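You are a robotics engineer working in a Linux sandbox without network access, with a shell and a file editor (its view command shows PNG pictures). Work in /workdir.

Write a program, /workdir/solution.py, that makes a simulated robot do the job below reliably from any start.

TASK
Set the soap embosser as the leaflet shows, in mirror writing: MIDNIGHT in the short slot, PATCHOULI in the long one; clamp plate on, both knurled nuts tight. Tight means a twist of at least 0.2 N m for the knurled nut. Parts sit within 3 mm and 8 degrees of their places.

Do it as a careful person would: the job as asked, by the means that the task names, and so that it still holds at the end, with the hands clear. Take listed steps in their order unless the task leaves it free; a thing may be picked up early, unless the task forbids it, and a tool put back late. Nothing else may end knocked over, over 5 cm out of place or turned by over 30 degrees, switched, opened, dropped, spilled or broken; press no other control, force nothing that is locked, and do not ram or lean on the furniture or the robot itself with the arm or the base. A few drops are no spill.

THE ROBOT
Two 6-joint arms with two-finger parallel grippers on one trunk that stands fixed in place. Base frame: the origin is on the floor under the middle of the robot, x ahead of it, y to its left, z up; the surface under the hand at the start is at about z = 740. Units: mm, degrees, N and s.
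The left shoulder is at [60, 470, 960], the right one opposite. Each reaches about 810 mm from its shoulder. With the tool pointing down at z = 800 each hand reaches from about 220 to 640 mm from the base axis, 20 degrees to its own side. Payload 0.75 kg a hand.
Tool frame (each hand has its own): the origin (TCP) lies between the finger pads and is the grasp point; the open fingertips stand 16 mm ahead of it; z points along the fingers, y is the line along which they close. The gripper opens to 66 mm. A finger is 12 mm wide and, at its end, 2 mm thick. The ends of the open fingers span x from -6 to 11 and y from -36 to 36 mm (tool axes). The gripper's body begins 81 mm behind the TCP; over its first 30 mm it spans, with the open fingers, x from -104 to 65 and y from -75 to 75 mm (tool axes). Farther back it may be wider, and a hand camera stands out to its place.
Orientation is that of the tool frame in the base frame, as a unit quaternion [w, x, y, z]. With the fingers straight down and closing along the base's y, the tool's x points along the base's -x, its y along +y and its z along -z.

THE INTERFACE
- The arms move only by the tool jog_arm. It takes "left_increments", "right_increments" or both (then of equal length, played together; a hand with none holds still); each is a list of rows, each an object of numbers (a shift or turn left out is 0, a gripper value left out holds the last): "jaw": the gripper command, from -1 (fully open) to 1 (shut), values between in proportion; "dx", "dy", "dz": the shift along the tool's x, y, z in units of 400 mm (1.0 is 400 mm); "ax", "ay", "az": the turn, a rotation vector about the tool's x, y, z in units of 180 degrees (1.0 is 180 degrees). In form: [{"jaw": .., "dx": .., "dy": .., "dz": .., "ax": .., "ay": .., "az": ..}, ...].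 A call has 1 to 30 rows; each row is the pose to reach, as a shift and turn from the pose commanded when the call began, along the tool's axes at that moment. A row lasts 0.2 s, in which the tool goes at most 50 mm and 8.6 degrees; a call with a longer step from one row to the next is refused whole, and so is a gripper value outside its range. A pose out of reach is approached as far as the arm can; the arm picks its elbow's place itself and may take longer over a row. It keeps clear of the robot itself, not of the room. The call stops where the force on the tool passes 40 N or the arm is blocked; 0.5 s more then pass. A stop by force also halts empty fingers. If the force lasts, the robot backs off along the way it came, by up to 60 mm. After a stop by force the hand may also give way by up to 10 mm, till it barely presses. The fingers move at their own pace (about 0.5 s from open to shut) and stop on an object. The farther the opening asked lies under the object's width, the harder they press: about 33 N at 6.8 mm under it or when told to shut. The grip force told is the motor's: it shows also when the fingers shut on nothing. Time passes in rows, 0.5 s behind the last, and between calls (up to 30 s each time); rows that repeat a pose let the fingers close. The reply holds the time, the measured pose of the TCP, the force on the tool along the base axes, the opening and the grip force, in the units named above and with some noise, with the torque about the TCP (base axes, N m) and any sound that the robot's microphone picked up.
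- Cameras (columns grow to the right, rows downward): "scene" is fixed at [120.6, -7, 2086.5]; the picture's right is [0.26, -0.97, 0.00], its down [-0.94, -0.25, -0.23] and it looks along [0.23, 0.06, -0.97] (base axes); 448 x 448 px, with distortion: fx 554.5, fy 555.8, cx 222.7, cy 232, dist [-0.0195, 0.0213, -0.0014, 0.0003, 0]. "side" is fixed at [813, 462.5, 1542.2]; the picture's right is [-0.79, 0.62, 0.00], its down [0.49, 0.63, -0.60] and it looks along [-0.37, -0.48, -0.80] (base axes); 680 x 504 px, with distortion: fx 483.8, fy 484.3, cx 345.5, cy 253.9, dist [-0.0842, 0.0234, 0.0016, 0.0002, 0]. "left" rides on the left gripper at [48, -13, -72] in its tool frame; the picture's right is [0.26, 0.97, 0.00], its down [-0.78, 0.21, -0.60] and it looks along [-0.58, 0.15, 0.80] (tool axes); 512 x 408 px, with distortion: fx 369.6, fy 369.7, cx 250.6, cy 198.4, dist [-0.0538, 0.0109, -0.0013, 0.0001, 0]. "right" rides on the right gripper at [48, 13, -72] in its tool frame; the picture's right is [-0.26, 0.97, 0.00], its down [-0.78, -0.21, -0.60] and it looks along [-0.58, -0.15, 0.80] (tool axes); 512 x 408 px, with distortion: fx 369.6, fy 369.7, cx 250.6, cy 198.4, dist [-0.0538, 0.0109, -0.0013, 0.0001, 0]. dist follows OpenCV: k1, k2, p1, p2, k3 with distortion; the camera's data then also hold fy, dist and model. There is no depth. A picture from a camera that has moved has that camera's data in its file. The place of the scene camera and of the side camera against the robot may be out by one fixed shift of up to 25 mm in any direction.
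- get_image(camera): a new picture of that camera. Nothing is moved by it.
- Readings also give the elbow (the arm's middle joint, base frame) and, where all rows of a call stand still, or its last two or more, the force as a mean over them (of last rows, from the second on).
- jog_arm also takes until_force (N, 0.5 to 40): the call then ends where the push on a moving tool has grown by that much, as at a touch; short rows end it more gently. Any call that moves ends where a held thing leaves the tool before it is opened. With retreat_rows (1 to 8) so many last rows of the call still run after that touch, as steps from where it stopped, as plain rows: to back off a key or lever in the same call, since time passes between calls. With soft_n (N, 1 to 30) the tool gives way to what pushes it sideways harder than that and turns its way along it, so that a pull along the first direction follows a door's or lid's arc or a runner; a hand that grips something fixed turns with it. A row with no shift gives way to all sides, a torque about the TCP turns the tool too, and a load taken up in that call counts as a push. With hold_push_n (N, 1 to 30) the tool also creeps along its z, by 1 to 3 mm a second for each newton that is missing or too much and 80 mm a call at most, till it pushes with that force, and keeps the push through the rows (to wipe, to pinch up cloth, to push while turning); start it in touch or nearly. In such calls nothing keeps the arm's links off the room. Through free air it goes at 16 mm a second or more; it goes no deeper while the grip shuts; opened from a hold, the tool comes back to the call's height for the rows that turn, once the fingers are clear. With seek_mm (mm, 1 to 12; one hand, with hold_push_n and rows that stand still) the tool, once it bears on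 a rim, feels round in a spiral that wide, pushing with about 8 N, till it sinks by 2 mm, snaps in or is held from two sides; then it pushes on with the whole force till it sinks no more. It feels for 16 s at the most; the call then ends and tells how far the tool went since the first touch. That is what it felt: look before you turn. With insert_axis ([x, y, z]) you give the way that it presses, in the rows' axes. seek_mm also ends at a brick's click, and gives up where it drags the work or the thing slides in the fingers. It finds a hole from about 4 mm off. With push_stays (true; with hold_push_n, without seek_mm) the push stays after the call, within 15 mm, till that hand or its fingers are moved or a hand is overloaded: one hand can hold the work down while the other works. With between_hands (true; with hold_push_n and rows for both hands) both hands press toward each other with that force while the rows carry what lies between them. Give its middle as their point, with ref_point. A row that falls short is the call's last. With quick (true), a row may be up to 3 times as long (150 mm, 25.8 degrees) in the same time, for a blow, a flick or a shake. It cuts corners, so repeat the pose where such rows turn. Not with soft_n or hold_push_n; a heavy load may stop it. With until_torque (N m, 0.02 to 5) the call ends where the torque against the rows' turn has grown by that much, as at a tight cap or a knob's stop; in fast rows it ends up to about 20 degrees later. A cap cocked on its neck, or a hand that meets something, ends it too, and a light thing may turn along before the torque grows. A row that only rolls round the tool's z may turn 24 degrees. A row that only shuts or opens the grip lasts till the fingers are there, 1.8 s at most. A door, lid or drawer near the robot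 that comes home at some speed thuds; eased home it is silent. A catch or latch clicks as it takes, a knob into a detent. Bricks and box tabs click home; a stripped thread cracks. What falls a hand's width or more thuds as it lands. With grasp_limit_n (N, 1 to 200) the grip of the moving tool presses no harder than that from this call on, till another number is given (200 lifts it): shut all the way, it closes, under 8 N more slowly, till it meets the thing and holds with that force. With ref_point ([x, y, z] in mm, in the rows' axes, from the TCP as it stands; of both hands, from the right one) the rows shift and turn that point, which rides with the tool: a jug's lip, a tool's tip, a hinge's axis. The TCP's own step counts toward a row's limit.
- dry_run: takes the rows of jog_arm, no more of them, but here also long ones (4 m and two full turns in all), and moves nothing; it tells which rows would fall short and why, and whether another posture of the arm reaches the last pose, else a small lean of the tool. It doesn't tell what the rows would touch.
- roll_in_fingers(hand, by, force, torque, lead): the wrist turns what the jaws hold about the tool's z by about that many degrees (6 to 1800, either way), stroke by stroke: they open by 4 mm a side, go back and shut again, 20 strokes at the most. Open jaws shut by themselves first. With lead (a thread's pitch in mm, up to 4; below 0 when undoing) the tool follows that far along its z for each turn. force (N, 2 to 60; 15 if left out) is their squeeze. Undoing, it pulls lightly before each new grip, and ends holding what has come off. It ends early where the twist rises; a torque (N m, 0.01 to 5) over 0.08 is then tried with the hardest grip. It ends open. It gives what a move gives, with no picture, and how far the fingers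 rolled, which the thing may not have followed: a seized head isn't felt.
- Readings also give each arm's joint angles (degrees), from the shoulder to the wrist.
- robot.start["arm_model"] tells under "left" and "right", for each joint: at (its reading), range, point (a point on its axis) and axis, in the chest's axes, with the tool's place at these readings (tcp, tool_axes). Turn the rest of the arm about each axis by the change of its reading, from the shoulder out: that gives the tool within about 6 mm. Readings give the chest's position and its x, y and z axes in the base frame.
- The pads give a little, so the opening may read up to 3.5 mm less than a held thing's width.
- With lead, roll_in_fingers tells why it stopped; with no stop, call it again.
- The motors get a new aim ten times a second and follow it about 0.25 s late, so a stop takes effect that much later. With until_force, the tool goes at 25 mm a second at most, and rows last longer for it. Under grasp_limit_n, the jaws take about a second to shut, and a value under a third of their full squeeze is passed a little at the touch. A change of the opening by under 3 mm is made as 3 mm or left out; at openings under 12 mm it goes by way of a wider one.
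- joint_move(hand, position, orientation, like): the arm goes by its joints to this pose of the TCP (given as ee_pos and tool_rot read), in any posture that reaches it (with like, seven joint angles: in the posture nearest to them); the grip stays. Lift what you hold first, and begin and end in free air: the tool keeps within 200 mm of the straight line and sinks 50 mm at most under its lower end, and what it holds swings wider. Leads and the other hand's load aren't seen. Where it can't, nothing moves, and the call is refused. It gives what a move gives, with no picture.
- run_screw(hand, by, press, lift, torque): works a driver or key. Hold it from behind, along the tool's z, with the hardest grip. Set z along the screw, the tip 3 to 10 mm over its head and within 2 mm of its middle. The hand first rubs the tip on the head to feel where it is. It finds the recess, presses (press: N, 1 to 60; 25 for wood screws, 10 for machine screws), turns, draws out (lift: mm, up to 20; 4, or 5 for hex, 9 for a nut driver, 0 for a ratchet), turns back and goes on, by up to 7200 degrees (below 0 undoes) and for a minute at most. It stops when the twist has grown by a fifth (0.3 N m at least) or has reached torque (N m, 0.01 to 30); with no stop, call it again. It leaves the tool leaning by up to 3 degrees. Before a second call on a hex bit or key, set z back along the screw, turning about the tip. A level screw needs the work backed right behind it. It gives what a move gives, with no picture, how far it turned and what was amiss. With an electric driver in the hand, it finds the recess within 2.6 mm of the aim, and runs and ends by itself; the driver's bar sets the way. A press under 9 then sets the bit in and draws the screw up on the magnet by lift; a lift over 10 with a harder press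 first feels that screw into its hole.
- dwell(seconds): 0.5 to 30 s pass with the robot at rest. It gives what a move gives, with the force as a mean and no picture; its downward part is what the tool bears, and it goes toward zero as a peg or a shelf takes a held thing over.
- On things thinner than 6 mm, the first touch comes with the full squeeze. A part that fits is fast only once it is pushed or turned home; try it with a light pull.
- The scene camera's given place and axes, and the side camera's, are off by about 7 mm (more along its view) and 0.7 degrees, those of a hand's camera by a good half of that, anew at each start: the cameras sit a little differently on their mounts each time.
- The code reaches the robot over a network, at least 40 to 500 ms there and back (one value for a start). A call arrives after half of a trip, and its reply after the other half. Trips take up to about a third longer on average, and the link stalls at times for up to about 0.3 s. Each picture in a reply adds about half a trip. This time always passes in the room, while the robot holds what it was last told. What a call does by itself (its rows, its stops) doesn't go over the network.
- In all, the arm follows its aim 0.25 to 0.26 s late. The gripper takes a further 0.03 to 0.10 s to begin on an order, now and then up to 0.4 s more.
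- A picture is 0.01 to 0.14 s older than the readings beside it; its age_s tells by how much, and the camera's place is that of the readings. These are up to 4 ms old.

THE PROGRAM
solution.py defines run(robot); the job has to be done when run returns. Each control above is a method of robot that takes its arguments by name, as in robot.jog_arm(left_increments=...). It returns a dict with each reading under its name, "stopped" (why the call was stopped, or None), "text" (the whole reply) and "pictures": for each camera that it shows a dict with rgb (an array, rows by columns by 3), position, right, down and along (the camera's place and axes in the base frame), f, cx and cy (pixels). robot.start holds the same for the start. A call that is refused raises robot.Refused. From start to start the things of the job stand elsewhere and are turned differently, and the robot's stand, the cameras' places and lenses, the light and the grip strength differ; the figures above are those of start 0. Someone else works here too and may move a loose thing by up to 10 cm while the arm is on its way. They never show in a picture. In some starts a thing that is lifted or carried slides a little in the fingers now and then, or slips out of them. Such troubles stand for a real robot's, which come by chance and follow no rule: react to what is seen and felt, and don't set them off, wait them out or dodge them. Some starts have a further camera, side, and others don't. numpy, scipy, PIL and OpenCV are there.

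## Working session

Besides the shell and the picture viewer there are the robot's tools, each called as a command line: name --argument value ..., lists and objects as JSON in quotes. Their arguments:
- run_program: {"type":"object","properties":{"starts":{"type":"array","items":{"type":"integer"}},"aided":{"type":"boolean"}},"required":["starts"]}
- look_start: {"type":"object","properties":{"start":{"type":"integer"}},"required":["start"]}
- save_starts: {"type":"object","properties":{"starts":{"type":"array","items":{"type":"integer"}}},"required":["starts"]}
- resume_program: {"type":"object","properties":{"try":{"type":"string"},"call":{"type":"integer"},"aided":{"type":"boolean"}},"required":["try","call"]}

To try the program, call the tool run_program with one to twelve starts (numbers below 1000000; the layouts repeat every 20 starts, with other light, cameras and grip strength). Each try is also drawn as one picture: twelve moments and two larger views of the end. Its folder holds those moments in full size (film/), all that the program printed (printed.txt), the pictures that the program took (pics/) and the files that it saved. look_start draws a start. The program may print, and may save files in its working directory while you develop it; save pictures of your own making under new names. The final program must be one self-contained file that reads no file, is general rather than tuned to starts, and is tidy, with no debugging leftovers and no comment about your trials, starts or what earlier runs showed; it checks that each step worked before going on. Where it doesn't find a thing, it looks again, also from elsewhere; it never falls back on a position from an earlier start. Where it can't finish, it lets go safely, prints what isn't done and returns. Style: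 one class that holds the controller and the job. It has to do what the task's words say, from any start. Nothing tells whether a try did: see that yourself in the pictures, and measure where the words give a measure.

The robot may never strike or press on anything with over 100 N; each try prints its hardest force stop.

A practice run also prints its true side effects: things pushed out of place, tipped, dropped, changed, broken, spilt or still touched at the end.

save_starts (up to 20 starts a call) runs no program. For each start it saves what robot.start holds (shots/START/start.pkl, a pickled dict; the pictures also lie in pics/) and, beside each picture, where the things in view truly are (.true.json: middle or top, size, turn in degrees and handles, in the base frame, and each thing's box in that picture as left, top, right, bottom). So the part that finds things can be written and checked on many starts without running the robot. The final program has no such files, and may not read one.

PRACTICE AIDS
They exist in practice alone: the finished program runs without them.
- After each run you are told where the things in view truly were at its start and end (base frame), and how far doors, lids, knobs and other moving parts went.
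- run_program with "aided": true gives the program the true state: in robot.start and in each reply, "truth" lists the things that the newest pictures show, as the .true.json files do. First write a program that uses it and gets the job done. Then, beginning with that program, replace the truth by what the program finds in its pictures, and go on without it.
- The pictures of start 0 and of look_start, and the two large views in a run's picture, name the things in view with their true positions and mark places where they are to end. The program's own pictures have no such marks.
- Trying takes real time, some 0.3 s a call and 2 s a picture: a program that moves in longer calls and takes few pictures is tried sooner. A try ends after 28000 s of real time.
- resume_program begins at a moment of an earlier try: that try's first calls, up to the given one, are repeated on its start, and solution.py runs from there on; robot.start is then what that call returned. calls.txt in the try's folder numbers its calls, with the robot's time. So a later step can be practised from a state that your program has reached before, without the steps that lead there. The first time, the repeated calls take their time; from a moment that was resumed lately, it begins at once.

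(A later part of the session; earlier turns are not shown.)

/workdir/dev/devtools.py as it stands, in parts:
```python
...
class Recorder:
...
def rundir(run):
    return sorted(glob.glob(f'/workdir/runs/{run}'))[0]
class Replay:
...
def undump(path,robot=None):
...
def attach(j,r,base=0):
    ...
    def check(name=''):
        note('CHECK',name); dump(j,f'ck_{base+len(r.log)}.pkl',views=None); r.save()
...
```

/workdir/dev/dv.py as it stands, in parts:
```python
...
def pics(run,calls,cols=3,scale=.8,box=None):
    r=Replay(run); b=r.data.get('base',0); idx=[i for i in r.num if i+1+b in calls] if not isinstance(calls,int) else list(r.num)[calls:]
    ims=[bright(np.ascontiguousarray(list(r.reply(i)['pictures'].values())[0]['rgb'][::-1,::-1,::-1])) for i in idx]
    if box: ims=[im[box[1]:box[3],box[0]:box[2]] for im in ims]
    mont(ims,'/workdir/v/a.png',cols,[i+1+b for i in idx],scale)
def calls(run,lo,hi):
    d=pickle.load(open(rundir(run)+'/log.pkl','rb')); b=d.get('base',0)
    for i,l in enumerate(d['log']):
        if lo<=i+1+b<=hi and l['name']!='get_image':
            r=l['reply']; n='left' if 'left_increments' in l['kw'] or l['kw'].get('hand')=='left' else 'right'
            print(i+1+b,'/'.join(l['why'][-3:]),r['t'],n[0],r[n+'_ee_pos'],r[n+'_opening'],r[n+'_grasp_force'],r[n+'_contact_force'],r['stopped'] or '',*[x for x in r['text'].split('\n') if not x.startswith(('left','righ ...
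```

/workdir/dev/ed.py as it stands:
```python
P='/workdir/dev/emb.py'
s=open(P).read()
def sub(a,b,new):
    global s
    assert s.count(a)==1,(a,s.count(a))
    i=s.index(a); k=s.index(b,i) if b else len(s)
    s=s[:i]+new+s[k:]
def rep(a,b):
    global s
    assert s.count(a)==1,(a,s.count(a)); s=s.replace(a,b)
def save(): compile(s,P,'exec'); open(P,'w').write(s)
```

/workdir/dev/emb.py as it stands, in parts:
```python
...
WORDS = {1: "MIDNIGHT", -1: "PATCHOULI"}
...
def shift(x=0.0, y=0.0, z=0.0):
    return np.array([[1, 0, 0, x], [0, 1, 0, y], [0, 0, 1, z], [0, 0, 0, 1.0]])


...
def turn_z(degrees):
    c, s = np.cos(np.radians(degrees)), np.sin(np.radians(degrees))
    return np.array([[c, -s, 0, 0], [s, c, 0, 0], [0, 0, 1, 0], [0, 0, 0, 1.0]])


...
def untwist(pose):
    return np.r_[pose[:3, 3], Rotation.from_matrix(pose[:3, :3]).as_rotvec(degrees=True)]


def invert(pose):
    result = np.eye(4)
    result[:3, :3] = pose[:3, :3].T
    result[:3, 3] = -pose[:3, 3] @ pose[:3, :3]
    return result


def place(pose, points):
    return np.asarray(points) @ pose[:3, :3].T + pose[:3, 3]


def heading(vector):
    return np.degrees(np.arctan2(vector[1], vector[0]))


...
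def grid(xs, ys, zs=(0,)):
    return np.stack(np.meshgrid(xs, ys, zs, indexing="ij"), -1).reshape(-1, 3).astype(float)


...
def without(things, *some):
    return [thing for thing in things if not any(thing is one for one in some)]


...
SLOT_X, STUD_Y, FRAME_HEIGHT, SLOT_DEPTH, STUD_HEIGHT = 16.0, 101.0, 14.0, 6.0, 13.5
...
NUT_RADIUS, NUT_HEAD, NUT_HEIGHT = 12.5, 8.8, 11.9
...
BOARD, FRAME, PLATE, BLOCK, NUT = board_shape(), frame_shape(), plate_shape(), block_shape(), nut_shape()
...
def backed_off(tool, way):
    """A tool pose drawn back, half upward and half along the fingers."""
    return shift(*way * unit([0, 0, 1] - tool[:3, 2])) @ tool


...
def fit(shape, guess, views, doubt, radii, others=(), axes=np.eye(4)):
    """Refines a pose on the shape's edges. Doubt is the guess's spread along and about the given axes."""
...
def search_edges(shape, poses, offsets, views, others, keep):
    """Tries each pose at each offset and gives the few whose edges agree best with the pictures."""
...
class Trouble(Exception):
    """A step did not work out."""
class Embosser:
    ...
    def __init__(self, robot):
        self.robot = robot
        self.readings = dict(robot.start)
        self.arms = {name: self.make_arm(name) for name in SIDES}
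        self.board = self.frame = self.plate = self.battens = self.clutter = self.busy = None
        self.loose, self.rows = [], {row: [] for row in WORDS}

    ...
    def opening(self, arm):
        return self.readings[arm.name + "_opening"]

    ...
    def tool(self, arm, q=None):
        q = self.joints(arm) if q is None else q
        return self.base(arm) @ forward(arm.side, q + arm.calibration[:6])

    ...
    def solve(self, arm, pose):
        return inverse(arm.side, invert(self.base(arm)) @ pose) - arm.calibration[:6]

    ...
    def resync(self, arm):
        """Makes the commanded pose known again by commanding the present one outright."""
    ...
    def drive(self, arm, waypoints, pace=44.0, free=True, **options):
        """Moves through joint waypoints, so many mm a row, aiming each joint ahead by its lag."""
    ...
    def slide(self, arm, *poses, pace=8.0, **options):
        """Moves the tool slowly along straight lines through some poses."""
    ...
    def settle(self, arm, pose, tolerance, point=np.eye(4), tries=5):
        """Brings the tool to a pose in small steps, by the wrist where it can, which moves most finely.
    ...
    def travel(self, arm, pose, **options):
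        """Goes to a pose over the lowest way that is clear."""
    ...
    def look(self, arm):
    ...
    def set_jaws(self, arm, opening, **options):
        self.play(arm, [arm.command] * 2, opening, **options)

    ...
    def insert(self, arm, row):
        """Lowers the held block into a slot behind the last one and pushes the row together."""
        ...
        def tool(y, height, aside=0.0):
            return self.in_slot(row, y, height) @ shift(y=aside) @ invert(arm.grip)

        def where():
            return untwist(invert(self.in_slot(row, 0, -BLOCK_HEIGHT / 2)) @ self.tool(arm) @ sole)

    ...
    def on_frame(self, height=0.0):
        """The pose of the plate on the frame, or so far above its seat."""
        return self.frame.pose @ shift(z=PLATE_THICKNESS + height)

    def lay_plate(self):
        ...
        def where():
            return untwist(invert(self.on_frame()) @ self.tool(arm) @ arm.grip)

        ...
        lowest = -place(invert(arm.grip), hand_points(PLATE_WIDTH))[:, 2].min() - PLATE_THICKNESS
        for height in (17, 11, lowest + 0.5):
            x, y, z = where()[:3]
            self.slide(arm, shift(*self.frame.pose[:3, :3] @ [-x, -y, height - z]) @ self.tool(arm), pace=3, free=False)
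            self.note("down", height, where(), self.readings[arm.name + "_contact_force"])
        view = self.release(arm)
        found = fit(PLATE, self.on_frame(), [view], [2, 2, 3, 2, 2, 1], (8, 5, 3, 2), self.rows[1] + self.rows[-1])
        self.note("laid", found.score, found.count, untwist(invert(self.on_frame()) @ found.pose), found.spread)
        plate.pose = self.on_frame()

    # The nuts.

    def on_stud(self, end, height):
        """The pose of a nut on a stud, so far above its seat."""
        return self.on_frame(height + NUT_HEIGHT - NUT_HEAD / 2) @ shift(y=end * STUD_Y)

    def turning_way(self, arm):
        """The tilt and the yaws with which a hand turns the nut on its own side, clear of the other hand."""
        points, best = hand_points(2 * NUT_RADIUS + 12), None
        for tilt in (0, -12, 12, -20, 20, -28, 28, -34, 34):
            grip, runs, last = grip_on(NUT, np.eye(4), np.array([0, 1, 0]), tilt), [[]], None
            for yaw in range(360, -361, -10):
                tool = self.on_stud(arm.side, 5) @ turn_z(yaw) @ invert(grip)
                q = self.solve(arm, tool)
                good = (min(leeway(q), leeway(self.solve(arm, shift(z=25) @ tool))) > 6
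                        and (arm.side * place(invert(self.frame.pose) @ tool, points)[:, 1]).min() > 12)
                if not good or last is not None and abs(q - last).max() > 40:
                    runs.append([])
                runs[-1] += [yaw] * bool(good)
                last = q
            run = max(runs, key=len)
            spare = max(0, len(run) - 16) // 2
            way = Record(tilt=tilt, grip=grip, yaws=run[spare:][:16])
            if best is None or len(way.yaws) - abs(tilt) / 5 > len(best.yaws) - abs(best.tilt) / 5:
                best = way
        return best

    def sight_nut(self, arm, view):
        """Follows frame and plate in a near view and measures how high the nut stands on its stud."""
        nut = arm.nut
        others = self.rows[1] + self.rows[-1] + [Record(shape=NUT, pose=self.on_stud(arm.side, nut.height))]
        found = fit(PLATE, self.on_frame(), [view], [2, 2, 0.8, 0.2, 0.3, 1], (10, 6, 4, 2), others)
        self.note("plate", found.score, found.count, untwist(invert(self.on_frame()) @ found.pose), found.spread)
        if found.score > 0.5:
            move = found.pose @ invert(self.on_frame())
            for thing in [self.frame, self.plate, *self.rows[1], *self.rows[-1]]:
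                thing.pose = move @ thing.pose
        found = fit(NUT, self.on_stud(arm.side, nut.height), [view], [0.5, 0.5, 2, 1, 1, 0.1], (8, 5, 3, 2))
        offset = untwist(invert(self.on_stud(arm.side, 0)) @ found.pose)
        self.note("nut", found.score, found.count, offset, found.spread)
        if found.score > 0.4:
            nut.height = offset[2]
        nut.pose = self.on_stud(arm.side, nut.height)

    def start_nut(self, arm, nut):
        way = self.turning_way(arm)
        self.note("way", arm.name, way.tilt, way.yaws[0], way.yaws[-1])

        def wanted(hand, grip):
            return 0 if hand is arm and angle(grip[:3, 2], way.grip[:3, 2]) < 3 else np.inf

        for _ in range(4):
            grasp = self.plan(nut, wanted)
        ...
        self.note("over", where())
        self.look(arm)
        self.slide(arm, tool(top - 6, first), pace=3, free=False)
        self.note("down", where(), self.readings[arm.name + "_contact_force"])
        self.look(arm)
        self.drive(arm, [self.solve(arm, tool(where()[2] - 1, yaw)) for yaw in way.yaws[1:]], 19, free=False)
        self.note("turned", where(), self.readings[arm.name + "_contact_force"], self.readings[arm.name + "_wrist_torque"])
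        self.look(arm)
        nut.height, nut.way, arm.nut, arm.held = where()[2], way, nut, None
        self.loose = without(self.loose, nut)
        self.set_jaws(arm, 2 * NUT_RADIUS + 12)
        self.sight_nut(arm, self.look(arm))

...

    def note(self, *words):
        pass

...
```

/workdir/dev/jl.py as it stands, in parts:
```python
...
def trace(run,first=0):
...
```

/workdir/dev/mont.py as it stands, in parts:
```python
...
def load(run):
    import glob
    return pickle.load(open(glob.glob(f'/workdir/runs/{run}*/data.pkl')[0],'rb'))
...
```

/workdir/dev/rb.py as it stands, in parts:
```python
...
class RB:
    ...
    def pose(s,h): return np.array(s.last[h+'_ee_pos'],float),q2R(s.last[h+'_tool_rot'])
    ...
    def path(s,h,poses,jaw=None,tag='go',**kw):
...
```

View /workdir/v/a.png

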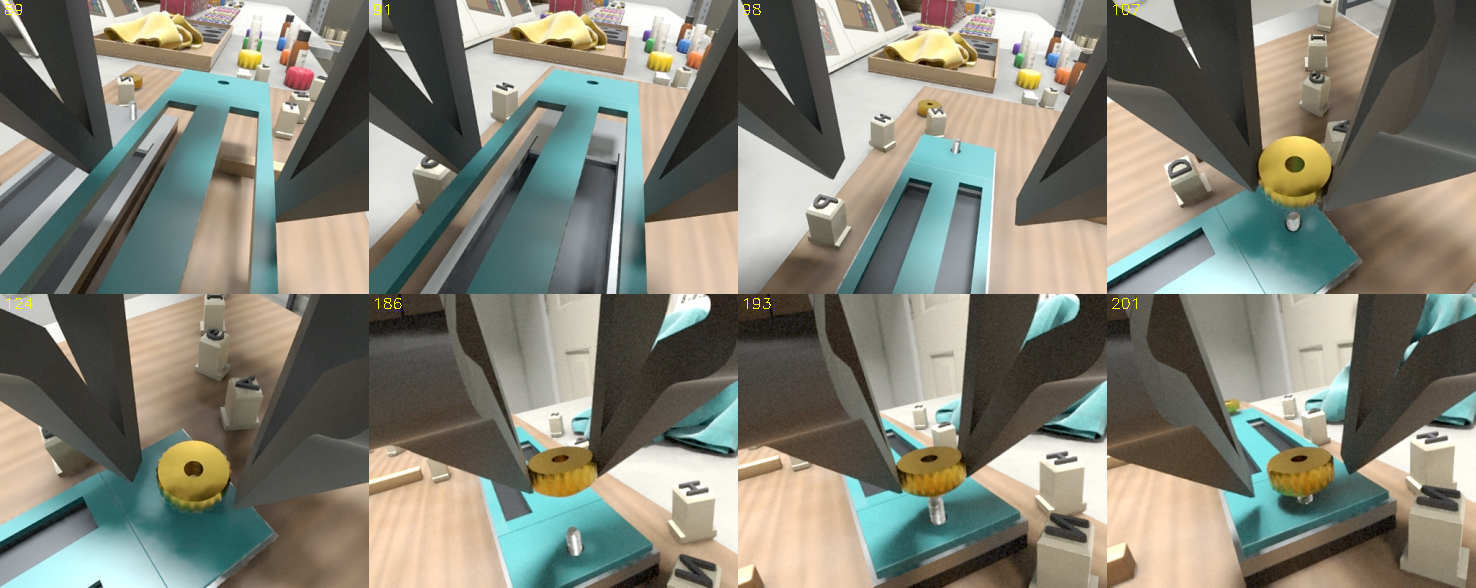

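```bash
cd /workdir; export OMP_NUM_THREADS=1; cat > t.py <<'E'
import sys; sys.path.insert(0,'/workdir/dev')
from dv import *
pics('011_start0',[172,181,198,206,208,215,222,242],4,.6)
E
python3 t.py;  cut -c1-120 runs/011_start0/notes.txt | sed -e 's/ \[0\.[0-9] 0\.[0-9] 0\.[0-9] 0\.[0-9] [01]\.[0-9] 0\.[0-9]\]$//' -e 's/-0\.0/0/g;s/0\.0/0/g' | grep "stroke\| nut 0" | tail -20
```

```text
159 stroke True 24.90 [0.2 -0.2 -1.4 0.1 0.1 -0.2] [-2.1 2.5 4.9] [1.0 3.0 6.0]
163 nut 0.54 51 [-0.5 -0.4 5.3 -0.2 -0.2 0]
168 stroke True 24.90 [1.3 -0.4 -3.0 0 0 0.3] [-0.6 0.5 0.1] [-13.0 -3.0 7.0]
172 nut 0.60 51 [-0.2 -0.5 5.1 0 0.2 0]
177 stroke True 24.90 [-0.9 -2.2 -3.9 0.1 0.3 0.2] [-2.5 2.4 -0.9] [3.0 -17.0 10]
181 nut 0.32 50 [0 -0.1 5.6 0.1 0 0]
186 stroke True 24.90 [-0.2 -0.2 -1.5 0.1 0.4 -0.1] [-4.6 3.4 4.9] [10 -12.0 7.0]
206 nut 0.65 50 [-0.4 0 4.7 0.3 -0.3 0]
208 nut 0.54 50 [-0.1 0.2 6.0 -0.1 0 0]
212 stroke True 24.40 [0.1 -0.2 1.6 0.1 0.1 0.2] [-1.6 -1.7 -3.2] [-2.0 -10 9.0]
215 nut 0.26 50 [0 0 6.3 -0.1 -0.1 0]
219 stroke True 24.10 [1.0 -3.8 -2.2 -0.2 -0.5 0.5] [-2.9 -4.4 -4.0] [-5.0 -13.0 11.0]
222 nut 0.21 50 [-0.1 0.1 5.7 0 0 0] [0.4 0.2 0.7 1.0 0.9 0.1]
226 stroke True 00 [0.5 -1.5 -0.4 -0.2 0 0.3] [0.9 0 -2.0] [6.0 0 3.0]
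229 nut 0.32 50 [0.1 0 6.2 0 0.1 0]
233 stroke True 00 [0.8 0 -1.1 -0.1 0.1 -0.1] [1.7 1.5 -2.2] [3.0 -8.0 9.0]
236 nut 0.36 50 [0.1 -0.1 7.1 0.1 0 0]
239 stroke True 00 [0.9 -1.6 -0.8 -0.4 0 0.2] [-0.9 -2.0 -1.4] [1.0 -2.0 6.0]
242 nut 0.30 50 [0.1 -0.1 6.8 0.1 0 0]
246 stroke True 00 [3.6 -1.6 -8.3 -0.2 -0.7 0.1] [-4.7 -5.2 0.8] [3.0 -4.0 6.0]
```

View /workdir/v/a.png

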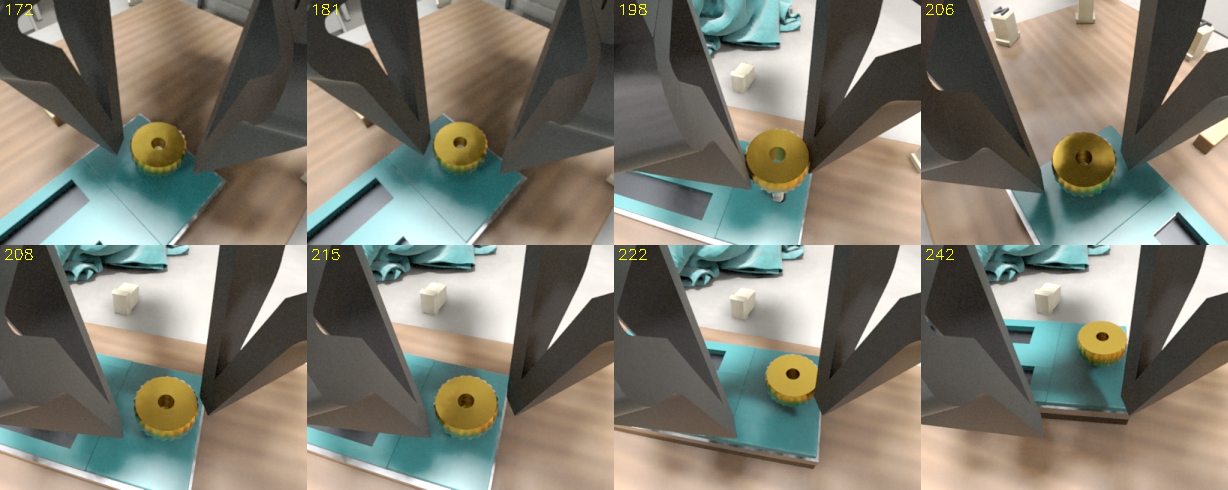

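```bash
cd /workdir; export OMP_NUM_THREADS=1; cat dev/jl.py | head -30; python3 dev/jl.py 011_start0 160 180 | cut -c1-170; python3 - <<'E'
import sys; sys.path.insert(0,'/workdir/dev')
from dv import *
for c in (111,134,188,206,248):
    j=undump('/workdir/runs/011_start0/ck_%d.pkl'%c); print(c,j.arms['left' if c<200 else 'right'].band)
E
```

```text
import sys; sys.path.insert(0,'/workdir/dev')
from dv import *
def trace(run,first=0):
    "per call: arm, command joints at the end, all row commands, measured joints"
    r=Replay.__new__(Replay); d=pickle.load(open(rundir(run)+'/log.pkl','rb'))
    j=undump(sorted(glob.glob(rundir(run)+'/ck_*.pkl'),key=lambda f:int(f.split('_')[-1][:-4]))[0]); cmd={}; out=[]
    if d.get('base'): cmd={n:a.command for n,a in j.arms.items()}
    for i,l in enumerate(d['log']):
        j.readings.update(l['reply']); kw=l['kw']
        if l['name']=='joint_move':
            a=j.arms[kw['hand']]; w,x,y,z=kw['orientation']; P=shift(*kw['position']); P[:3,:3]=Rotation.from_quat([x,y,z,w]).as_matrix(); cmd[a.name]=inverse(a.side,invert(a.shoulder)@P); rows=[cmd[a.name]]
        elif l['name']=='jog_arm':
            n='left' if 'left_increments' in kw else 'right'; a=j.arms[n]; P=forward(a.side,cmd[n])
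            rows=[inverse(a.side,P@twist(np.array([w[k] for k in ('dx','dy','dz','ax','ay','az')])*[400,400,400,180,180,180])) for w in kw[n+'_increments']]; cmd[n]=rows[-1]
        else: continue
        out.append(Record(i=i+1+d.get('base',0),arm=a,rows=np.array(rows),cmd=cmd[a.name],q=j.joints(a),why=l['why'],t=l['reply']['t'],f=l['reply'][a.name+'_contact_force'],tq=l['reply'][a.name+'_wrist_torque'],op=l['reply'][a.name+'_opening']))
    return out
def show(T,lo,hi):
    F=lambda a:' '.join('%5.2f'%x for x in a)
    for p,c in zip(T,T[1:]):
        if lo<=c.i<=hi and p.arm is c.arm: print(c.i,c.why[-2][:6].ljust(6),'%2d'%len(c.rows),'dc',F((c.cmd-p.cmd).clip(-9.9,9.9)),'|dq',F((c.q-p.q).clip(-9.9,9.9)),'|lag',F(c.q-c.cmd))
if __name__=='__main__':
    T=trace(sys.argv[1]); show(T,int(sys.argv[2]),int(sys.argv[3])); print([t.q for t in T if t.i<=int(sys.argv[3])][-1])
160 set_ja  2 dc  0.00  0.00 -0.00 -0.00  0.00 -0.00 |dq  0.12  0.01 -0.01 -0.08 -0.30 -0.09 |lag -0.26  0.63  0.49 -0.10  0.04  0.04
161 drive  30 dc -0.61 -1.75  0.80  0.23  0.24  9.90 |dq -0.25 -0.63  0.57  0.28  0.63  9.90 |lag  0.10  1.76  0.26 -0.05  0.42 -0.38
162 drive   1 dc -0.00 -0.00  0.00 -0.00 -0.00  0.00 |dq -0.00 -0.00 -0.02 -0.01 -0.41  0.10 |lag  0.10  1.76  0.24 -0.05  0.01 -0.28
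164 drive   2 dc  0.56  1.43 -0.64 -0.03 -0.41 -0.53 |dq  0.01  0.08 -0.01  0.00 -0.50 -0.09 |lag -0.46  0.41  0.88 -0.02 -0.09  0.16
165 drive   2 dc -0.31  0.06  0.48  0.00 -0.15 -0.06 |dq -0.00  0.27 -0.04  0.09  0.09 -0.40 |lag -0.15  0.61  0.36  0.07  0.15 -0.19
166 set_ja  2 dc  0.00  0.00 -0.00  0.00  0.00  0.00 |dq  0.04  0.17 -0.06 -0.18  0.31  0.00 |lag -0.11  0.78  0.31 -0.11  0.46 -0.18
167 drive  30 dc  0.06  0.42 -0.84 -0.09  0.37 -9.90 |dq  0.06  0.47 -0.81 -0.00 -0.00 -9.90 |lag -0.11  0.83  0.34 -0.02  0.08  0.38
168 drive   1 dc  0.00  0.00  0.00 -0.00 -0.00  0.00 |dq  0.00  0.00 -0.00 -0.01  0.00 -0.01 |lag -0.10  0.83  0.34 -0.03  0.08  0.37
169 set_ja  2 dc  0.00  0.00  0.00  0.00 -0.00  0.00 |dq  0.02  0.01  0.01  0.02  0.01 -0.49 |lag -0.09  0.83  0.36 -0.01  0.10 -0.11
170 drive  30 dc -0.28 -1.76  0.79  0.01  0.27  9.90 |dq -0.06 -0.82  0.87  0.17  0.09  9.90 |lag  0.14  1.77  0.44  0.15 -0.09 -0.56
171 drive   1 dc  0.00  0.00 -0.00 -0.00  0.00  0.00 |dq -0.02 -0.06  0.06  0.03 -0.07  0.01 |lag  0.11  1.71  0.49  0.18 -0.16 -0.55
173 drive   2 dc  0.28  1.33 -0.39  0.20 -0.53 -0.05 |dq  0.02 -0.05  0.05 -0.01 -0.92  0.39 |lag -0.15  0.34  0.93 -0.02 -0.56 -0.10
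174 drive   2 dc  0.02 -0.07  1.15 -0.01 -0.14 -0.21 |dq -0.00  0.22  0.44  0.18  0.22  0.01 |lag -0.17  0.63  0.23  0.16 -0.20  0.12
175 set_ja  2 dc  0.00  0.00  0.00 -0.00 -0.00  0.00 |dq  0.00 -0.02  0.06 -0.20 -0.01 -0.01 |lag -0.16  0.61  0.29 -0.04 -0.21  0.11
176 drive  30 dc  0.37  0.46 -1.49 -0.29  0.61 -9.90 |dq  0.33  0.68 -1.19 -0.18  0.71 -9.90 |lag -0.20  0.83  0.59  0.06 -0.11  0.66
177 drive   1 dc -0.00  0.00 -0.00 -0.00 -0.00 -0.00 |dq  0.03  0.01 -0.03 -0.09  0.07 -0.00 |lag -0.17  0.84  0.56 -0.02 -0.04  0.66
178 set_ja  2 dc  0.00  0.00  0.00  0.00 -0.00  0.00 |dq -0.01 -0.01 -0.02 -0.10  0.19 -0.41 |lag -0.18  0.83  0.54 -0.13  0.15  0.25
179 drive  30 dc -0.61 -1.77  0.45  0.22  0.25  9.90 |dq -0.28 -0.95  0.45  0.30  0.21  9.90 |lag  0.15  1.65  0.53 -0.05  0.11 -0.38
180 drive   1 dc  0.00 -0.00  0.00 -0.00  0.00  0.00 |dq -0.01 -0.01 -0.00 -0.01  0.00  0.10 |lag  0.14  1.64  0.53 -0.06  0.11 -0.28
[ 37.51  42.58  76.75   1.2   63.84 154.7 ]
111 [ 0.19  0.02  0.16 -0.2  -0.08  0.13  0.04 -0.02 -0.06 -0.08 -0.08 -0.02]
134 [-0.09  0.07  0.06 -0.07 -0.03 -0.03  0.07 -0.01 -0.   -0.07 -0.15 -0.02]
188 [-0.17 -0.05  0.35 -0.01 -0.21 -0.1   0.09  0.06 -0.21 -0.09 -0.15 -0.07]
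206 [ 0.02  0.04  0.29 -0.01 -0.1  -0.07 -0.01  0.03  0.19 -0.06  0.06 -0.02]
248 [ 0.03  0.06  0.12 -0.13  0.04  0.03  0.04 -0.1  -0.06 -0.1  -0.11 -0.02]
```

```bash
cd /workdir; export OMP_NUM_THREADS=1; cat > e.py <<'E'
import sys; sys.path.insert(0,'/workdir/dev')
from ed import *
rep("for yaw in range(360, -361, -10):","for yaw in np.arange(360, -361, -7.5):")
rep('''            spare = max(0, len(run) - 16) // 2
            way = Record(tilt=tilt, grip=grip, yaws=run[spare:][:16])
            if best is None or len(way.yaws) - abs(tilt) / 5 > len(best.yaws) - abs(best.tilt) / 5:''','''            way = Record(tilt=tilt, grip=grip, yaws=run[max(0, len(run) - 21) // 2:][:21])
            if best is None or len(way.yaws) - abs(tilt) / 4 > len(best.yaws) - abs(best.tilt) / 4:''')
sub('''    def sight_nut(self, arm, view):''','''    def start_nut''','''    def move_frame(self, pose):
        """Notes a new pose of the frame and of all that sits on it."""
        move = pose @ invert(self.frame.pose)
        for thing in [self.frame, *self.rows[1], *self.rows[-1], *self.fitted]:
            thing.pose = move @ thing.pose

    def sight_nut(self, arm):
        """Looks where the nut under a hand stands, and with it that end of the frame."""
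        nut, view, steps = arm.nut, self.look(arm), np.arange(-9, 9.1, 0.4)
        guess, = search_edges(NUT, [nut.pose], grid(steps, steps), [view], [], 1)
        found = max((fit(NUT, pose, [view], [1.5, 1.5, 1.5, 0.5, 0.5, 0.01], (6, 4, 3, 2)) for pose in (guess, nut.pose)),
                    key=lambda found: found.score)
        x, y, height = place(invert(self.on_stud(arm.side, 0)), found.pose[:3, 3])
        self.note("nut", found.score, found.count, np.array([x, y, height]), found.spread)
        if found.score < 0.4:
            raise Trouble("the nut is not on its stud")
        self.move_frame(self.frame.pose @ shift(x / 2, y) @ turn_z(-arm.side * np.degrees(x / 2 / STUD_Y)))
        nut.pose, nut.height = self.on_stud(arm.side, height), height

''')
sub('''        nut.height, nut.way, arm.nut, arm.held''','''    def note(self''','''        nut.pose, nut.way, arm.nut, arm.held = self.on_stud(arm.side, where()[2]), way, nut, None
        self.loose = without(self.loose, nut)
        self.fitted.append(nut)
        self.set_jaws(arm, 2 * NUT_RADIUS + 12)
        self.sight_nut(arm)

    def around_nut(self, arm, yaw):
        return arm.nut.pose @ turn_z(yaw) @ invert(arm.nut.way.grip)

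    def swing(self, arm, yaws, drift=(0, 0, 0), pace=19.5, **options):
        """Swings the hand about its nut's axis through some yaws, going on from where it stands."""
        shares = np.linspace(0, 1, len(yaws))
        joints = np.array([self.solve(arm, shift(*share * np.array(drift)) @ self.around_nut(arm, yaw))
                           for share, yaw in zip(shares, yaws)])
        return self.drive(arm, joints[1:] - joints[0] + self.joints(arm), pace, free=False, **options)

    def grip_nut(self, arm, yaw):
        """Shuts the hand, which stands about at its nut, on the nut."""
        self.sight_nut(arm)
        self.settle(arm, self.around_nut(arm, yaw), [1.3, 1.5, 1.5, 2, 2, 6], arm.nut.way.grip, 3)
        self.set_jaws(arm, 0)
        self.note("gripped", self.opening(arm), untwist(invert(self.around_nut(arm, yaw) @ arm.nut.way.grip) @ self.tool(arm) @ arm.nut.way.grip))
        if abs(self.opening(arm) - 2 * NUT_RADIUS + 1) > 2.5:
            raise Trouble("the fingers missed the nut")

    def reach_nut(self, arm, yaw):
        self.travel(arm, backed_off(self.around_nut(arm, yaw), 30), opening=2 * NUT_RADIUS + 14)
        self.sight_nut(arm)
        self.slide(arm, self.around_nut(arm, yaw))

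    def stroke(self, arm, home, **options):
        nut = arm.nut
        yaws = nut.way.yaws
        self.grip_nut(arm, yaws[0])
        off = (home - nut.pose[:3, 3]) * [1, 1, 0]
        done = self.swing(arm, yaws, (off - off.clip(-3, 3)).clip(-2, 2), **options)
        turned = heading(place(invert(nut.pose) @ self.tool(arm), nut.way.grip[:3, 3] + nut.way.grip[:3, 0]))
        self.note("stroke", done, self.opening(arm), off, untwist(invert(self.around_nut(arm, yaws[-1]) @ nut.way.grip) @ self.tool(arm) @ nut.way.grip),
                  np.array(self.readings[arm.name + "_contact_force"]), 100 * np.array(self.readings[arm.name + "_wrist_torque"]),
                  self.readings["stopped"], self.readings.get("sound"))
        self.set_jaws(arm, 2 * NUT_RADIUS + 12)
        if not arm.in_step:
            self.resync(arm)
        if done:
            self.swing(arm, yaws[::-1])
        else:
            self.slide(arm, backed_off(self.tool(arm), 20))
            self.reach_nut(arm, yaws[0])
        return done

''')
rep('''self.loose, self.rows = [], {row: [] for row in WORDS}''','''self.loose, self.fitted, self.rows = [], [], {row: [] for row in WORDS}''')
rep('''        plate.pose = self.on_frame()
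''','''        plate.pose = self.on_frame()
        self.fitted.append(plate)
''')
save()
E
python3 e.py && cat > solution.py <<'E'
import sys; sys.path.insert(0,'/workdir/dev')
import emb, devtools, pickle, traceback
from emb import *
def run(robot):
    r=devtools.Recorder(robot); j=devtools.undump('/workdir/runs/011_start1/ck_233.pkl',r); devtools.attach(j,r,233)
    try:
        L,R=j.arms['left'],j.arms['right']
        j.fitted=[j.plate,L.nut,R.nut]
        for a in (L,R): a.nut.way=j.turning_way(a); a.nut.pose=j.on_stud(a.side,a.nut.height)
        for a,b in ((L,R),(R,L)):
            mid=b.nut.way.yaws[len(b.nut.way.yaws)//2]
            j.reach_nut(b,mid); j.grip_nut(b,mid)
            j.reach_nut(a,a.nut.way.yaws[0]); home=a.nut.pose[:3,3].copy()
            j.check('hold'); n=0
            for i in range(34):
                n+=not j.stroke(a,home,until_torque=0.25)
                if n==2: break
            j.set_jaws(b,37)
            for c in (a,b): j.slide(c,backed_off(j.tool(c),30))
        j.check('end')
    except Exception: traceback.print_exc(file=sys.stdout,limit=-2)
    r.save()
E
```

```text
(no output)
```

resume_program --try "runs/011_start1" --call 233

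```text
start 1: the program ran to its end; ended at 650 s after 92 calls; force stops 0; side effects: st nut0 is still touched; st nut1 is still touched; picture: runs/012_start1/film.png
truly, at the start (base frame, mm): clamp plate middle [392.0, 106.0, 762.0], turned -90.0 degrees; letter m block middle [370.0, -79.0, 762.0], turned 105.0 degrees; letter i block middle [315.0, 70.0, 747.0], turned -85.0 degrees; letter d block middle [448.0, 173.0, 762.0], turned -4.0 degrees; letter n block middle [528.0, -39.0, 762.0], turned 30.0 degrees; letter i block middle [393.0, 305.0, 762.0], turned 145.0 degrees; letter g block middle [432.0, 274.0, 762.0], turned -67.0 degrees; letter h block middle [567.0, -5.0, 762.0], turned -109.0 degrees; letter t block middle [382.0, -45.0, 762.0], turned -180.0 degrees; letter p block middle [558.0, 95.0, 762.0], turned -90.0 degrees; letter a block middle [475.0, 259.0, 762.0], turned 153.0 degrees; letter t block middle [402.0, -194.0, 754.0], turned 20.0 degrees; letter c block middle [346.0, 354.0, 762.0], turned -145.0 degrees; letter h block middle [592.0, 220.0, 754.0], turned -39.0 degrees; letter o block middle [337.0, -11.0, 762.0], turned -139.0 degrees; letter u block middle [337.0, -151.0, 762.0], turned -116.0 degrees
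truly, at the end (base frame, mm): clamp plate middle [517.0, 111.0, 764.0], turned -90.0 degrees; letter m block middle [371.0, -79.0, 762.0], turned 105.0 degrees; letter i block middle [315.0, 70.0, 747.0], turned -85.0 degrees; letter d block middle [449.0, 173.0, 762.0], turned -5.0 degrees; letter n block middle [529.0, -39.0, 762.0], turned 30.0 degrees; letter i block middle [394.0, 305.0, 762.0], turned 145.0 degrees; letter g block middle [433.0, 274.0, 762.0], turned -67.0 degrees; letter h block middle [603.0, -12.0, 748.0], turned -97.0 degrees; letter t block middle [383.0, -45.0, 762.0], turned 180.0 degrees; letter p block middle [571.0, 97.0, 762.0], turned -85.0 degrees; letter a block middle [476.0, 259.0, 762.0], turned 153.0 degrees; letter t block middle [402.0, -194.0, 754.0], turned 20.0 degrees; letter c block middle [347.0, 354.0, 762.0], turned -146.0 degrees; letter h block middle [592.0, 220.0, 754.0], turned -39.0 degrees; letter o block middle [338.0, -11.0, 762.0], turned -139.0 degrees; letter u block middle [338.0, -151.0, 762.0], turned -116.0 degrees
Traceback (most recent call last):
  File "/workdir/dev/emb.py", line 1489, in stroke
    self.grip_nut(arm, yaws[0])
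    ~~~~~~~~~~~~~^^^^^^^^^^^^^^
  File "/workdir/dev/emb.py", line 1479, in grip_nut
    raise Trouble("the fingers missed the nut")
emb.Trouble: the fingers missed the nut
```

```bash
cd /workdir; cat > dev/nt.sh <<'E'
#!/bin/bash
cut -c1-150 /workdir/runs/$1/notes.txt | sed -e 's/ \[0\.[0-9] 0\.[0-9] 0\.[0-9] 0\.[0-9] [01]\.[0-9] 0\.[0-9]\]$//' -e 's/-0\.0/0/g;s/\.0\b//g;s/ None//g'
E
chmod +x dev/nt.sh; dev/nt.sh 012_start1
```

```text
235 nut 0.79 52 [0.1 0.6 4.4]
237 nut 0.80 54 [0.3 0.2 4]
238 gripped 24.40 [-0.6 -0.7 0.2 -0.2 0.1 0.2]
240 nut 0.60 50 [0.6 1.7 1.6]
241 CHECK hold
242 nut 0.73 50 [0.5 0.4 1.2]
244 gripped 24.60 [0.3 -0.4 -0.3 -0.1 0.3 0.2]
245 stroke True 24.60 [-0.5 -0.3 0] [0 0.3 -0.5 0 -0.4 0.3] [-2.8 2 -2.6] [1 -7 8]
248 nut 0.70 50 [-1.3 0.6 0.9]
251 gripped 24.60 [0.1 0.1 -0.6 0 0.2 -0.5]
252 stroke True 24.40 [0.8 -1 0] [-1.4 0 -1.1 0 0 -0.5] [0.6 -0.8 0.1] [20 -6 6]
255 nut 0.69 50 [-1.9 0.4 0.5]
256 gripped 24.60 [-0.6 -0.9 -0.7 -0.1 0.1 -1.3]
257 stroke True 24.40 [2.7 -1.4 0] [0 0.5 -1.1 0.1 0 -1.2] [0.2 -0.8 -0.8] [13 -8 10]
260 nut 0.72 50 [-0.5 0.4 0.1]
262 gripped 24.40 [0.4 -0.3 -0.9 -0.1 -0.2 -1.4]
263 stroke True 24.40 [3.2 -1.7 0] [0 -0.4 -1.3 0.1 0.1 -1.4] [-3.6 1.9 1.4] [0 -5 12]
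266 nut 0.71 50 [-1.2 0 -0.3]
267 gripped 24.40 [-0.7 -1.1 -1.1 -0.2 -0.2 -1.8]
268 stroke True 24.20 [4.4 -1.7 0] [2.3 1.4 -1.7 0.1 0.2 -1.8] [-1.4 0.3 3.5] [19 0 5]
271 nut 0.72 50 [2.5 0.3 -0.7]
273 gripped 24.20 [0.4 0.5 -1.2 0.1 -0.1 -1]
274 stroke True 24.00 [1.9 -2 0] [-0.7 -0.4 -1.5 0.1 0.1 -1.2] [-4.1 2.2 -0.4] [14 -15 7]
277 nut 0.73 50 [-1.6 0.5 -1.3]
281 gripped 24.00 [-0.7 -1 0.9 0 -0.2 -1.9]
282 stroke True 24.00 [3.6 -2.5 0] [1.9 0.5 0.5 0.1 0.3 -1.9] [-5.6 1.6 0.6] [9 -20 9]
285 nut 0.76 50 [1 -0.4 -1.6]
286 gripped 24.00 [-1.3 -1.5 0.8 0 0 -1.9]
287 stroke False 24.20 [2.5 -2.1 0] [2.1 0.2 0.7 -0.3 0 90.8] [-0.8 -0.4 0.3] [-4 1 -23] stopped in row 9 (left hand): the torque grew by th
292 nut 0.72 50 [1.1 0.2 -2.6]
294 nut 0.69 50 [0.2 0.4 -2.1]
295 gripped 24.40 [-0.4 -1.1 0.3 0.1 0.3 0.4]
296 stroke False 24.60 [1.2 -2.7 0] [1.3 0.9 0.3 -0.4 0.1 144.6] [-2 0.1 0.6] [-1 -4 -15] stopped in row 3 (left hand): the torque grew by t
301 nut 0.67 50 [0.6 -0.2 -2.8]
307 nut 0.68 50 [0.4 0.5 -2.8]
309 nut 0.71 51 [0.2 0 -2.5]
310 gripped 24.80 [-0.3 -0.2 -0.7 0 0.1 -0.1]
312 nut 0.67 53 [0.7 -0.2 3.4]
313 CHECK hold
314 nut 0.52 57 [0.9 0.6 3.3]
317 gripped 24.40 [-0.4 -0.5 0.1 0.1 0 -0.1]
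318 stroke True 24.00 [-0.6 2.1 0] [4 5.4 11.4 -4.2 -8.1 4.1] [-3.5 -7 -2.3] [-8 2 7]
321 nut 0.43 57 [2.4 3 3.1]
325 gripped 0.00 [1.3 -2.7 0.6 -0.1 -0.5 -0.7]
```

```bash
cd /workdir; export OMP_NUM_THREADS=1; python3 dev/jl.py 012_start1 311 325 | cut -c1-170; cat > t.py <<'E'
import sys; sys.path.insert(0,'/workdir/dev')
from dv import *
calls('012_start1',317,320)
j=undump('/workdir/runs/012_start1/ck_313.pkl'); R=j.arms['right']; w=R.nut.way; print(w.tilt,w.yaws)
for y in w.yaws: print(j.solve(R,j.around_nut(R,y)).round(1))
pics('012_start1',[312,314,321],3,.7)
E
python3 t.py
```

```text
313 drive   7 dc  1.26  2.41  0.00  0.23 -2.25 -0.34 |dq  0.38  5.06 -4.89 -0.19  0.19  0.70 |lag  2.25 -23.83 40.12 -2.96 -35.64 26.30
315 drive   2 dc -0.58 -1.14  0.00  0.11  0.85 -0.19 |dq  0.00 -0.08  0.69  0.00  0.28 -0.40 |lag  2.83 -22.77 40.81 -3.06 -36.21 26.08
316 drive   2 dc -0.03 -0.38  0.00  0.67 -0.31  0.06 |dq -0.17 -0.12 -0.10  0.09  0.11 -0.00 |lag  2.70 -22.52 40.71 -3.64 -35.78 26.02
317 set_ja  2 dc  0.00  0.00  0.00 -0.00  0.00  0.00 |dq -0.00 -0.03  0.02  0.00 -0.08  0.00 |lag  2.69 -22.55 40.72 -3.64 -35.86 26.02
318 drive  15 dc  9.90 -9.90  9.90 -9.90 -9.90  9.90 |dq  9.90 -2.34  6.10 -9.90 -6.02  9.90 |lag  6.24  8.24 -23.71 -34.49 34.05 60.42
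319 set_ja  2 dc  0.00  0.00  0.00 -0.00 -0.00  0.00 |dq  0.04  0.02 -0.75  0.29  0.19 -0.20 |lag  6.27  8.26 -24.45 -34.20 34.24 60.22
320 drive  15 dc -9.90  9.90 -9.90  9.90  9.90 -9.90 |dq -9.90  2.22 -4.44  9.90  5.65 -9.90 |lag  2.66 -24.58 41.64 -1.98 -36.13 26.21
322 drive   3 dc -0.26 -2.35  0.00  1.43  0.56 -0.14 |dq -0.42 -0.81 -0.14  0.40  0.46 -0.90 |lag  2.50 -23.04 41.50 -3.01 -36.22 25.45
323 drive   2 dc  0.39 -6.13  9.90 -0.24 -5.87 -4.29 |dq -0.01 -0.08  0.19 -0.00  0.69 -0.19 |lag  2.11 -16.98 27.12 -2.77 -29.66 29.54
324 drive   2 dc  0.06  1.10 -1.34 -0.03  0.05  0.01 |dq  0.03 -0.01  0.02  0.41 -0.77 -0.90 |lag  2.07 -18.10 28.48 -2.34 -30.49 28.63
325 set_ja  2 dc  0.00 -0.00  0.00  0.00 -0.00 -0.00 |dq -0.02 -0.01  0.07  0.08 -0.32 -0.01 |lag  2.05 -18.11 28.55 -2.25 -30.81 28.62
[ 39.56  57.83  53.1   28.39  49.42 -57.5 ]
317 grip_nut/set_jaws/play 636.6 r [504.4, -2.8, 785.1] 24.4 32.7 [3.9, 4.4, -0.7] 
318 swing/drive/play 640.3 r [509.7, 7.3, 804.3] 24.0 32.7 [-3.5, -7.0, -2.3] 
319 stroke/set_jaws/play 641.3 r [510.8, 9.9, 808.4] 37.0 0.0 [-2.8, -4.2, 1.0] 
320 swing/drive/play 645.0 r [503.3, -6.9, 780.7] 37.0 0.0 [-6.4, -4.1, 0.9] 
34 [np.float64(82.5), np.float64(75.0), np.float64(67.5), np.float64(60.0), np.float64(52.5), np.float64(45.0), np.float64(37.5), np.float64(30.0), np.float64(22.5), np.float64(15.0)]
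[ 40.4  58.   53.8  28.1  47.  -57.9]
[ 41.8  55.6  58.7  24.9  40.4 -49.4]
[ 43.2  53.8  62.2  19.6  34.7 -38.7]
[ 44.9  52.7  64.6  11.7  30.3 -25.5]
[ 46.5  52.   65.8   1.3  27.8 -10. ]
[ 48.2  51.9  66.  -10.   27.4   6.9]
[ 49.9  52.4  65.2 -20.3  29.4  23.1]
[ 51.5  53.3  63.2 -28.   33.3  37.3]
[ 53.   54.9  60.1 -33.1  38.6  48.8]
[ 54.3  57.   55.8 -36.1  44.8  58.1]
```

```bash
cd /workdir; export OMP_NUM_THREADS=1; python3 - <<'E'
p='/workdir/dev/jl.py'; s=open(p).read()
s=s.replace("""    j=undump(sorted(glob.glob(rundir(run)+'/ck_*.pkl'),key=lambda f:int(f.split('_')[-1][:-4]))[0]); cmd={}; out=[]
    if d.get('base'): cmd={n:a.command for n,a in j.arms.items()}
    for i,l in enumerate(d['log']):
""","""    cks=sorted(int(f.split('_')[-1][:-4]) for f in glob.glob(rundir(run)+'/ck_*.pkl')); ck=max([c for c in cks if c<=first] or cks[:1])
    j=undump(rundir(run)+'/ck_%d.pkl'%ck); out=[]; cmd={n:a.command for n,a in j.arms.items()}
    for i,l in enumerate(d['log']):
        if i+1+d.get('base',0)<=ck: continue
""").replace("T=trace(sys.argv[1])","T=trace(sys.argv[1],int(sys.argv[2]))")
open(p,'w').write(s)
E
python3 dev/jl.py 012_start1 313 322 | cut -c1-170; cat > t.py <<'E'
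import sys; sys.path.insert(0,'/workdir/dev')
from jl import *
T=trace('012_start1',313); j=undump('/workdir/runs/012_start1/ck_313.pkl'); R=j.arms['right']
t=[t for t in T if t.i==318][0]
for q in t.rows[::2]: print(q.round(1),(j.tool(R,q)@R.nut.way.grip)[:3,3].round(1))
d=pickle.load(open('/workdir/runs/012_start1/log.pkl','rb'))
print(d['log'][318-234]['reply']['text'])
print([l for l in d['log'][287-234]['reply']['text'].split('\n') if not l.startswith(('left','right','chest'))])
E
python3 t.py
```

```text
316 drive   2 dc -0.09 -0.22 -0.35  0.23 -0.33 -0.07 |dq -0.17 -0.12 -0.10  0.09  0.11 -0.00 |lag  0.18  2.09  1.00 -0.27 -0.25 -0.09
317 set_ja  2 dc -0.00  0.00  0.00  0.00 -0.00 -0.00 |dq -0.00 -0.03  0.02  0.00 -0.08  0.00 |lag  0.18  2.06  1.02 -0.26 -0.33 -0.09
318 drive  15 dc  9.90 -1.00  5.07 -9.90 -5.88  9.90 |dq  9.90 -2.34  6.10 -9.90 -6.02  9.90 |lag -0.56  0.71  2.05 -0.59 -0.47  0.89
319 set_ja  2 dc  0.00 -0.00  0.00  0.00  0.00  0.00 |dq  0.04  0.02 -0.75  0.29  0.19 -0.20 |lag -0.52  0.73  1.30 -0.30 -0.27  0.68
320 drive  15 dc -9.90  2.89 -4.74  9.90  6.28 -9.90 |dq -9.90  2.22 -4.44  9.90  5.65 -9.90 |lag  0.14  0.06  1.60 -0.10 -0.91 -0.12
322 drive   3 dc -0.31 -2.68  0.36  0.07  0.09 -0.47 |dq -0.42 -0.81 -0.14  0.40  0.46 -0.90 |lag  0.04  1.93  1.10  0.23 -0.54 -0.55
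[ 39.57  57.92  52.81  27.9   49.83 -56.39]
[ 41.4  55.4  54.2  26.1  45.6 -51.9] [514.7  19.8 808.6]
[ 42.9  53.2  58.7  21.4  37.6 -42.6] [520.   22.4 812.3]
[ 45.6  50.8  63.3   8.6  26.3 -24.7] [529.2  29.1 824.3]
[ 49.4  49.8  65.4 -19.1  18.3   8.3] [529.2  48.1 843.8]
[ 52.1  52.1  63.4 -35.1  25.9  33.5] [519.   43.5 819.5]
[ 53.8  53.2  61.3 -41.4  32.8  47.6] [516.1  37.6 815.5]
[ 55.3  54.8  58.  -44.9  40.2  59. ] [514.4  31.7 813.3]
[ 56.   55.8  56.1 -46.   44.   64.1] [513.4  28.8 812.7]
t: 640.3
left_ee_pos: [518.1, 208.9, 782.1]
left_tool_rot: [0.025, -0.383, 0.923, 0.003]
left_contact_force: [-1.4, 1.3, 6.3]
left_wrist_torque: [-0.01, 0.14, -0.06]
left_opening: 24.8
left_grasp_force: 33.0
left_joint angles: [30.6, 46.3, 0.0, 72.0, -2.7, 60.2, 76.9]
left_elbow: [281.9, 339.1, 1124.1]
right_ee_pos: [509.7, 7.3, 804.3]
right_tool_rot: [0.366, -0.154, 0.918, -0.008]
right_contact_force: [-3.5, -7.0, -2.3]
right_wrist_torque: [-0.08, 0.02, 0.07]
right_opening: 24.0
right_grasp_force: 32.7
right_joint angles: [55.5, 56.5, 0.0, 58.1, -46.6, 43.5, 65.0]
right_elbow: [219.9, -236.9, 1075.8]
right joints allow a turn about the tool's z of: [110.0, -240.0]
chest position: [-0.1, -0.1, 960.1]
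chest axes: [[1.0, 0.0, 0.0], [0.0, 1.0, 0.0], [0.0, 0.0, 1.0]]
['t: 593.4', 'stopped in row 9 (left hand): the torque grew by the amount asked; the commanded pose is now the measured one']
```

```bash
cd /workdir; export OMP_NUM_THREADS=1; cat > t.py <<'E'
import sys; sys.path.insert(0,'/workdir/dev')
from jl import *
r=Replay('012_start1'); j=undump('/workdir/runs/012_start1/ck_313.pkl'); j.robot=r; r.i=313-233; r.strict=True
R=j.arms['right']; j.note=lambda *w:print(*w)
j.grip_nut(R,R.nut.way.yaws[0]); print(R.nut.pose, j.frame.pose)
for y in R.nut.way.yaws[::2]: print(j.solve(R,j.around_nut(R,y)).round(1))
print(j.joints(R))
def play(arm,commands,*a,**k):
    print(np.array(commands)[::2].round(1)); return True
j.play=play; j.swing(R,R.nut.way.yaws)
E
python3 t.py
```

```text
nut 0.5178843388170151 57 [0.91 0.59 3.3 ] [0.23 0.68 0.35 0.39 0.43 0.01]
gripped 24.4 [-0.37 -0.54  0.05  0.09  0.01 -0.13]
[[  1.21   0.02  -0.02 510.22]
 [ -0.02   1.04  -0.02   9.77]
 [ -0.03  -0.03   1.   780.53]
 [  0.     0.     0.     1.  ]] [[  1.21   0.02  -0.02 512.58]
 [ -0.02   1.04  -0.02 114.77]
 [ -0.03  -0.03   1.   763.22]
 [  0.     0.     0.     1.  ]]
[ 40.1  55.5  58.1  29.8  42.4 -62.2]
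[ 43.3  50.9  67.2  20.3  26.3 -43.7]
[ 47.   48.8  71.4  -2.6  13.  -15.3]
[ 50.7  48.8  71.3 -28.9  15.   19.6]
[ 54.1  51.   67.  -41.4  28.7  47.8]
[ 40.17  58.83  52.03  27.6   49.55 -56.3 ]
[[ 41.4  55.4  54.2  26.1  45.6 -51.9]
 [ 42.9  53.2  58.7  21.4  37.6 -42.6]
 [ 45.6  50.8  63.3   8.6  26.3 -24.7]
 [ 49.4  49.8  65.4 -19.1  18.3   8.3]
 [ 52.1  52.1  63.4 -35.1  25.9  33.5]
 [ 53.8  53.2  61.3 -41.4  32.8  47.6]
 [ 55.3  54.8  58.  -44.9  40.2  59. ]
 [ 56.   55.8  56.1 -46.   44.   64.1]]
```

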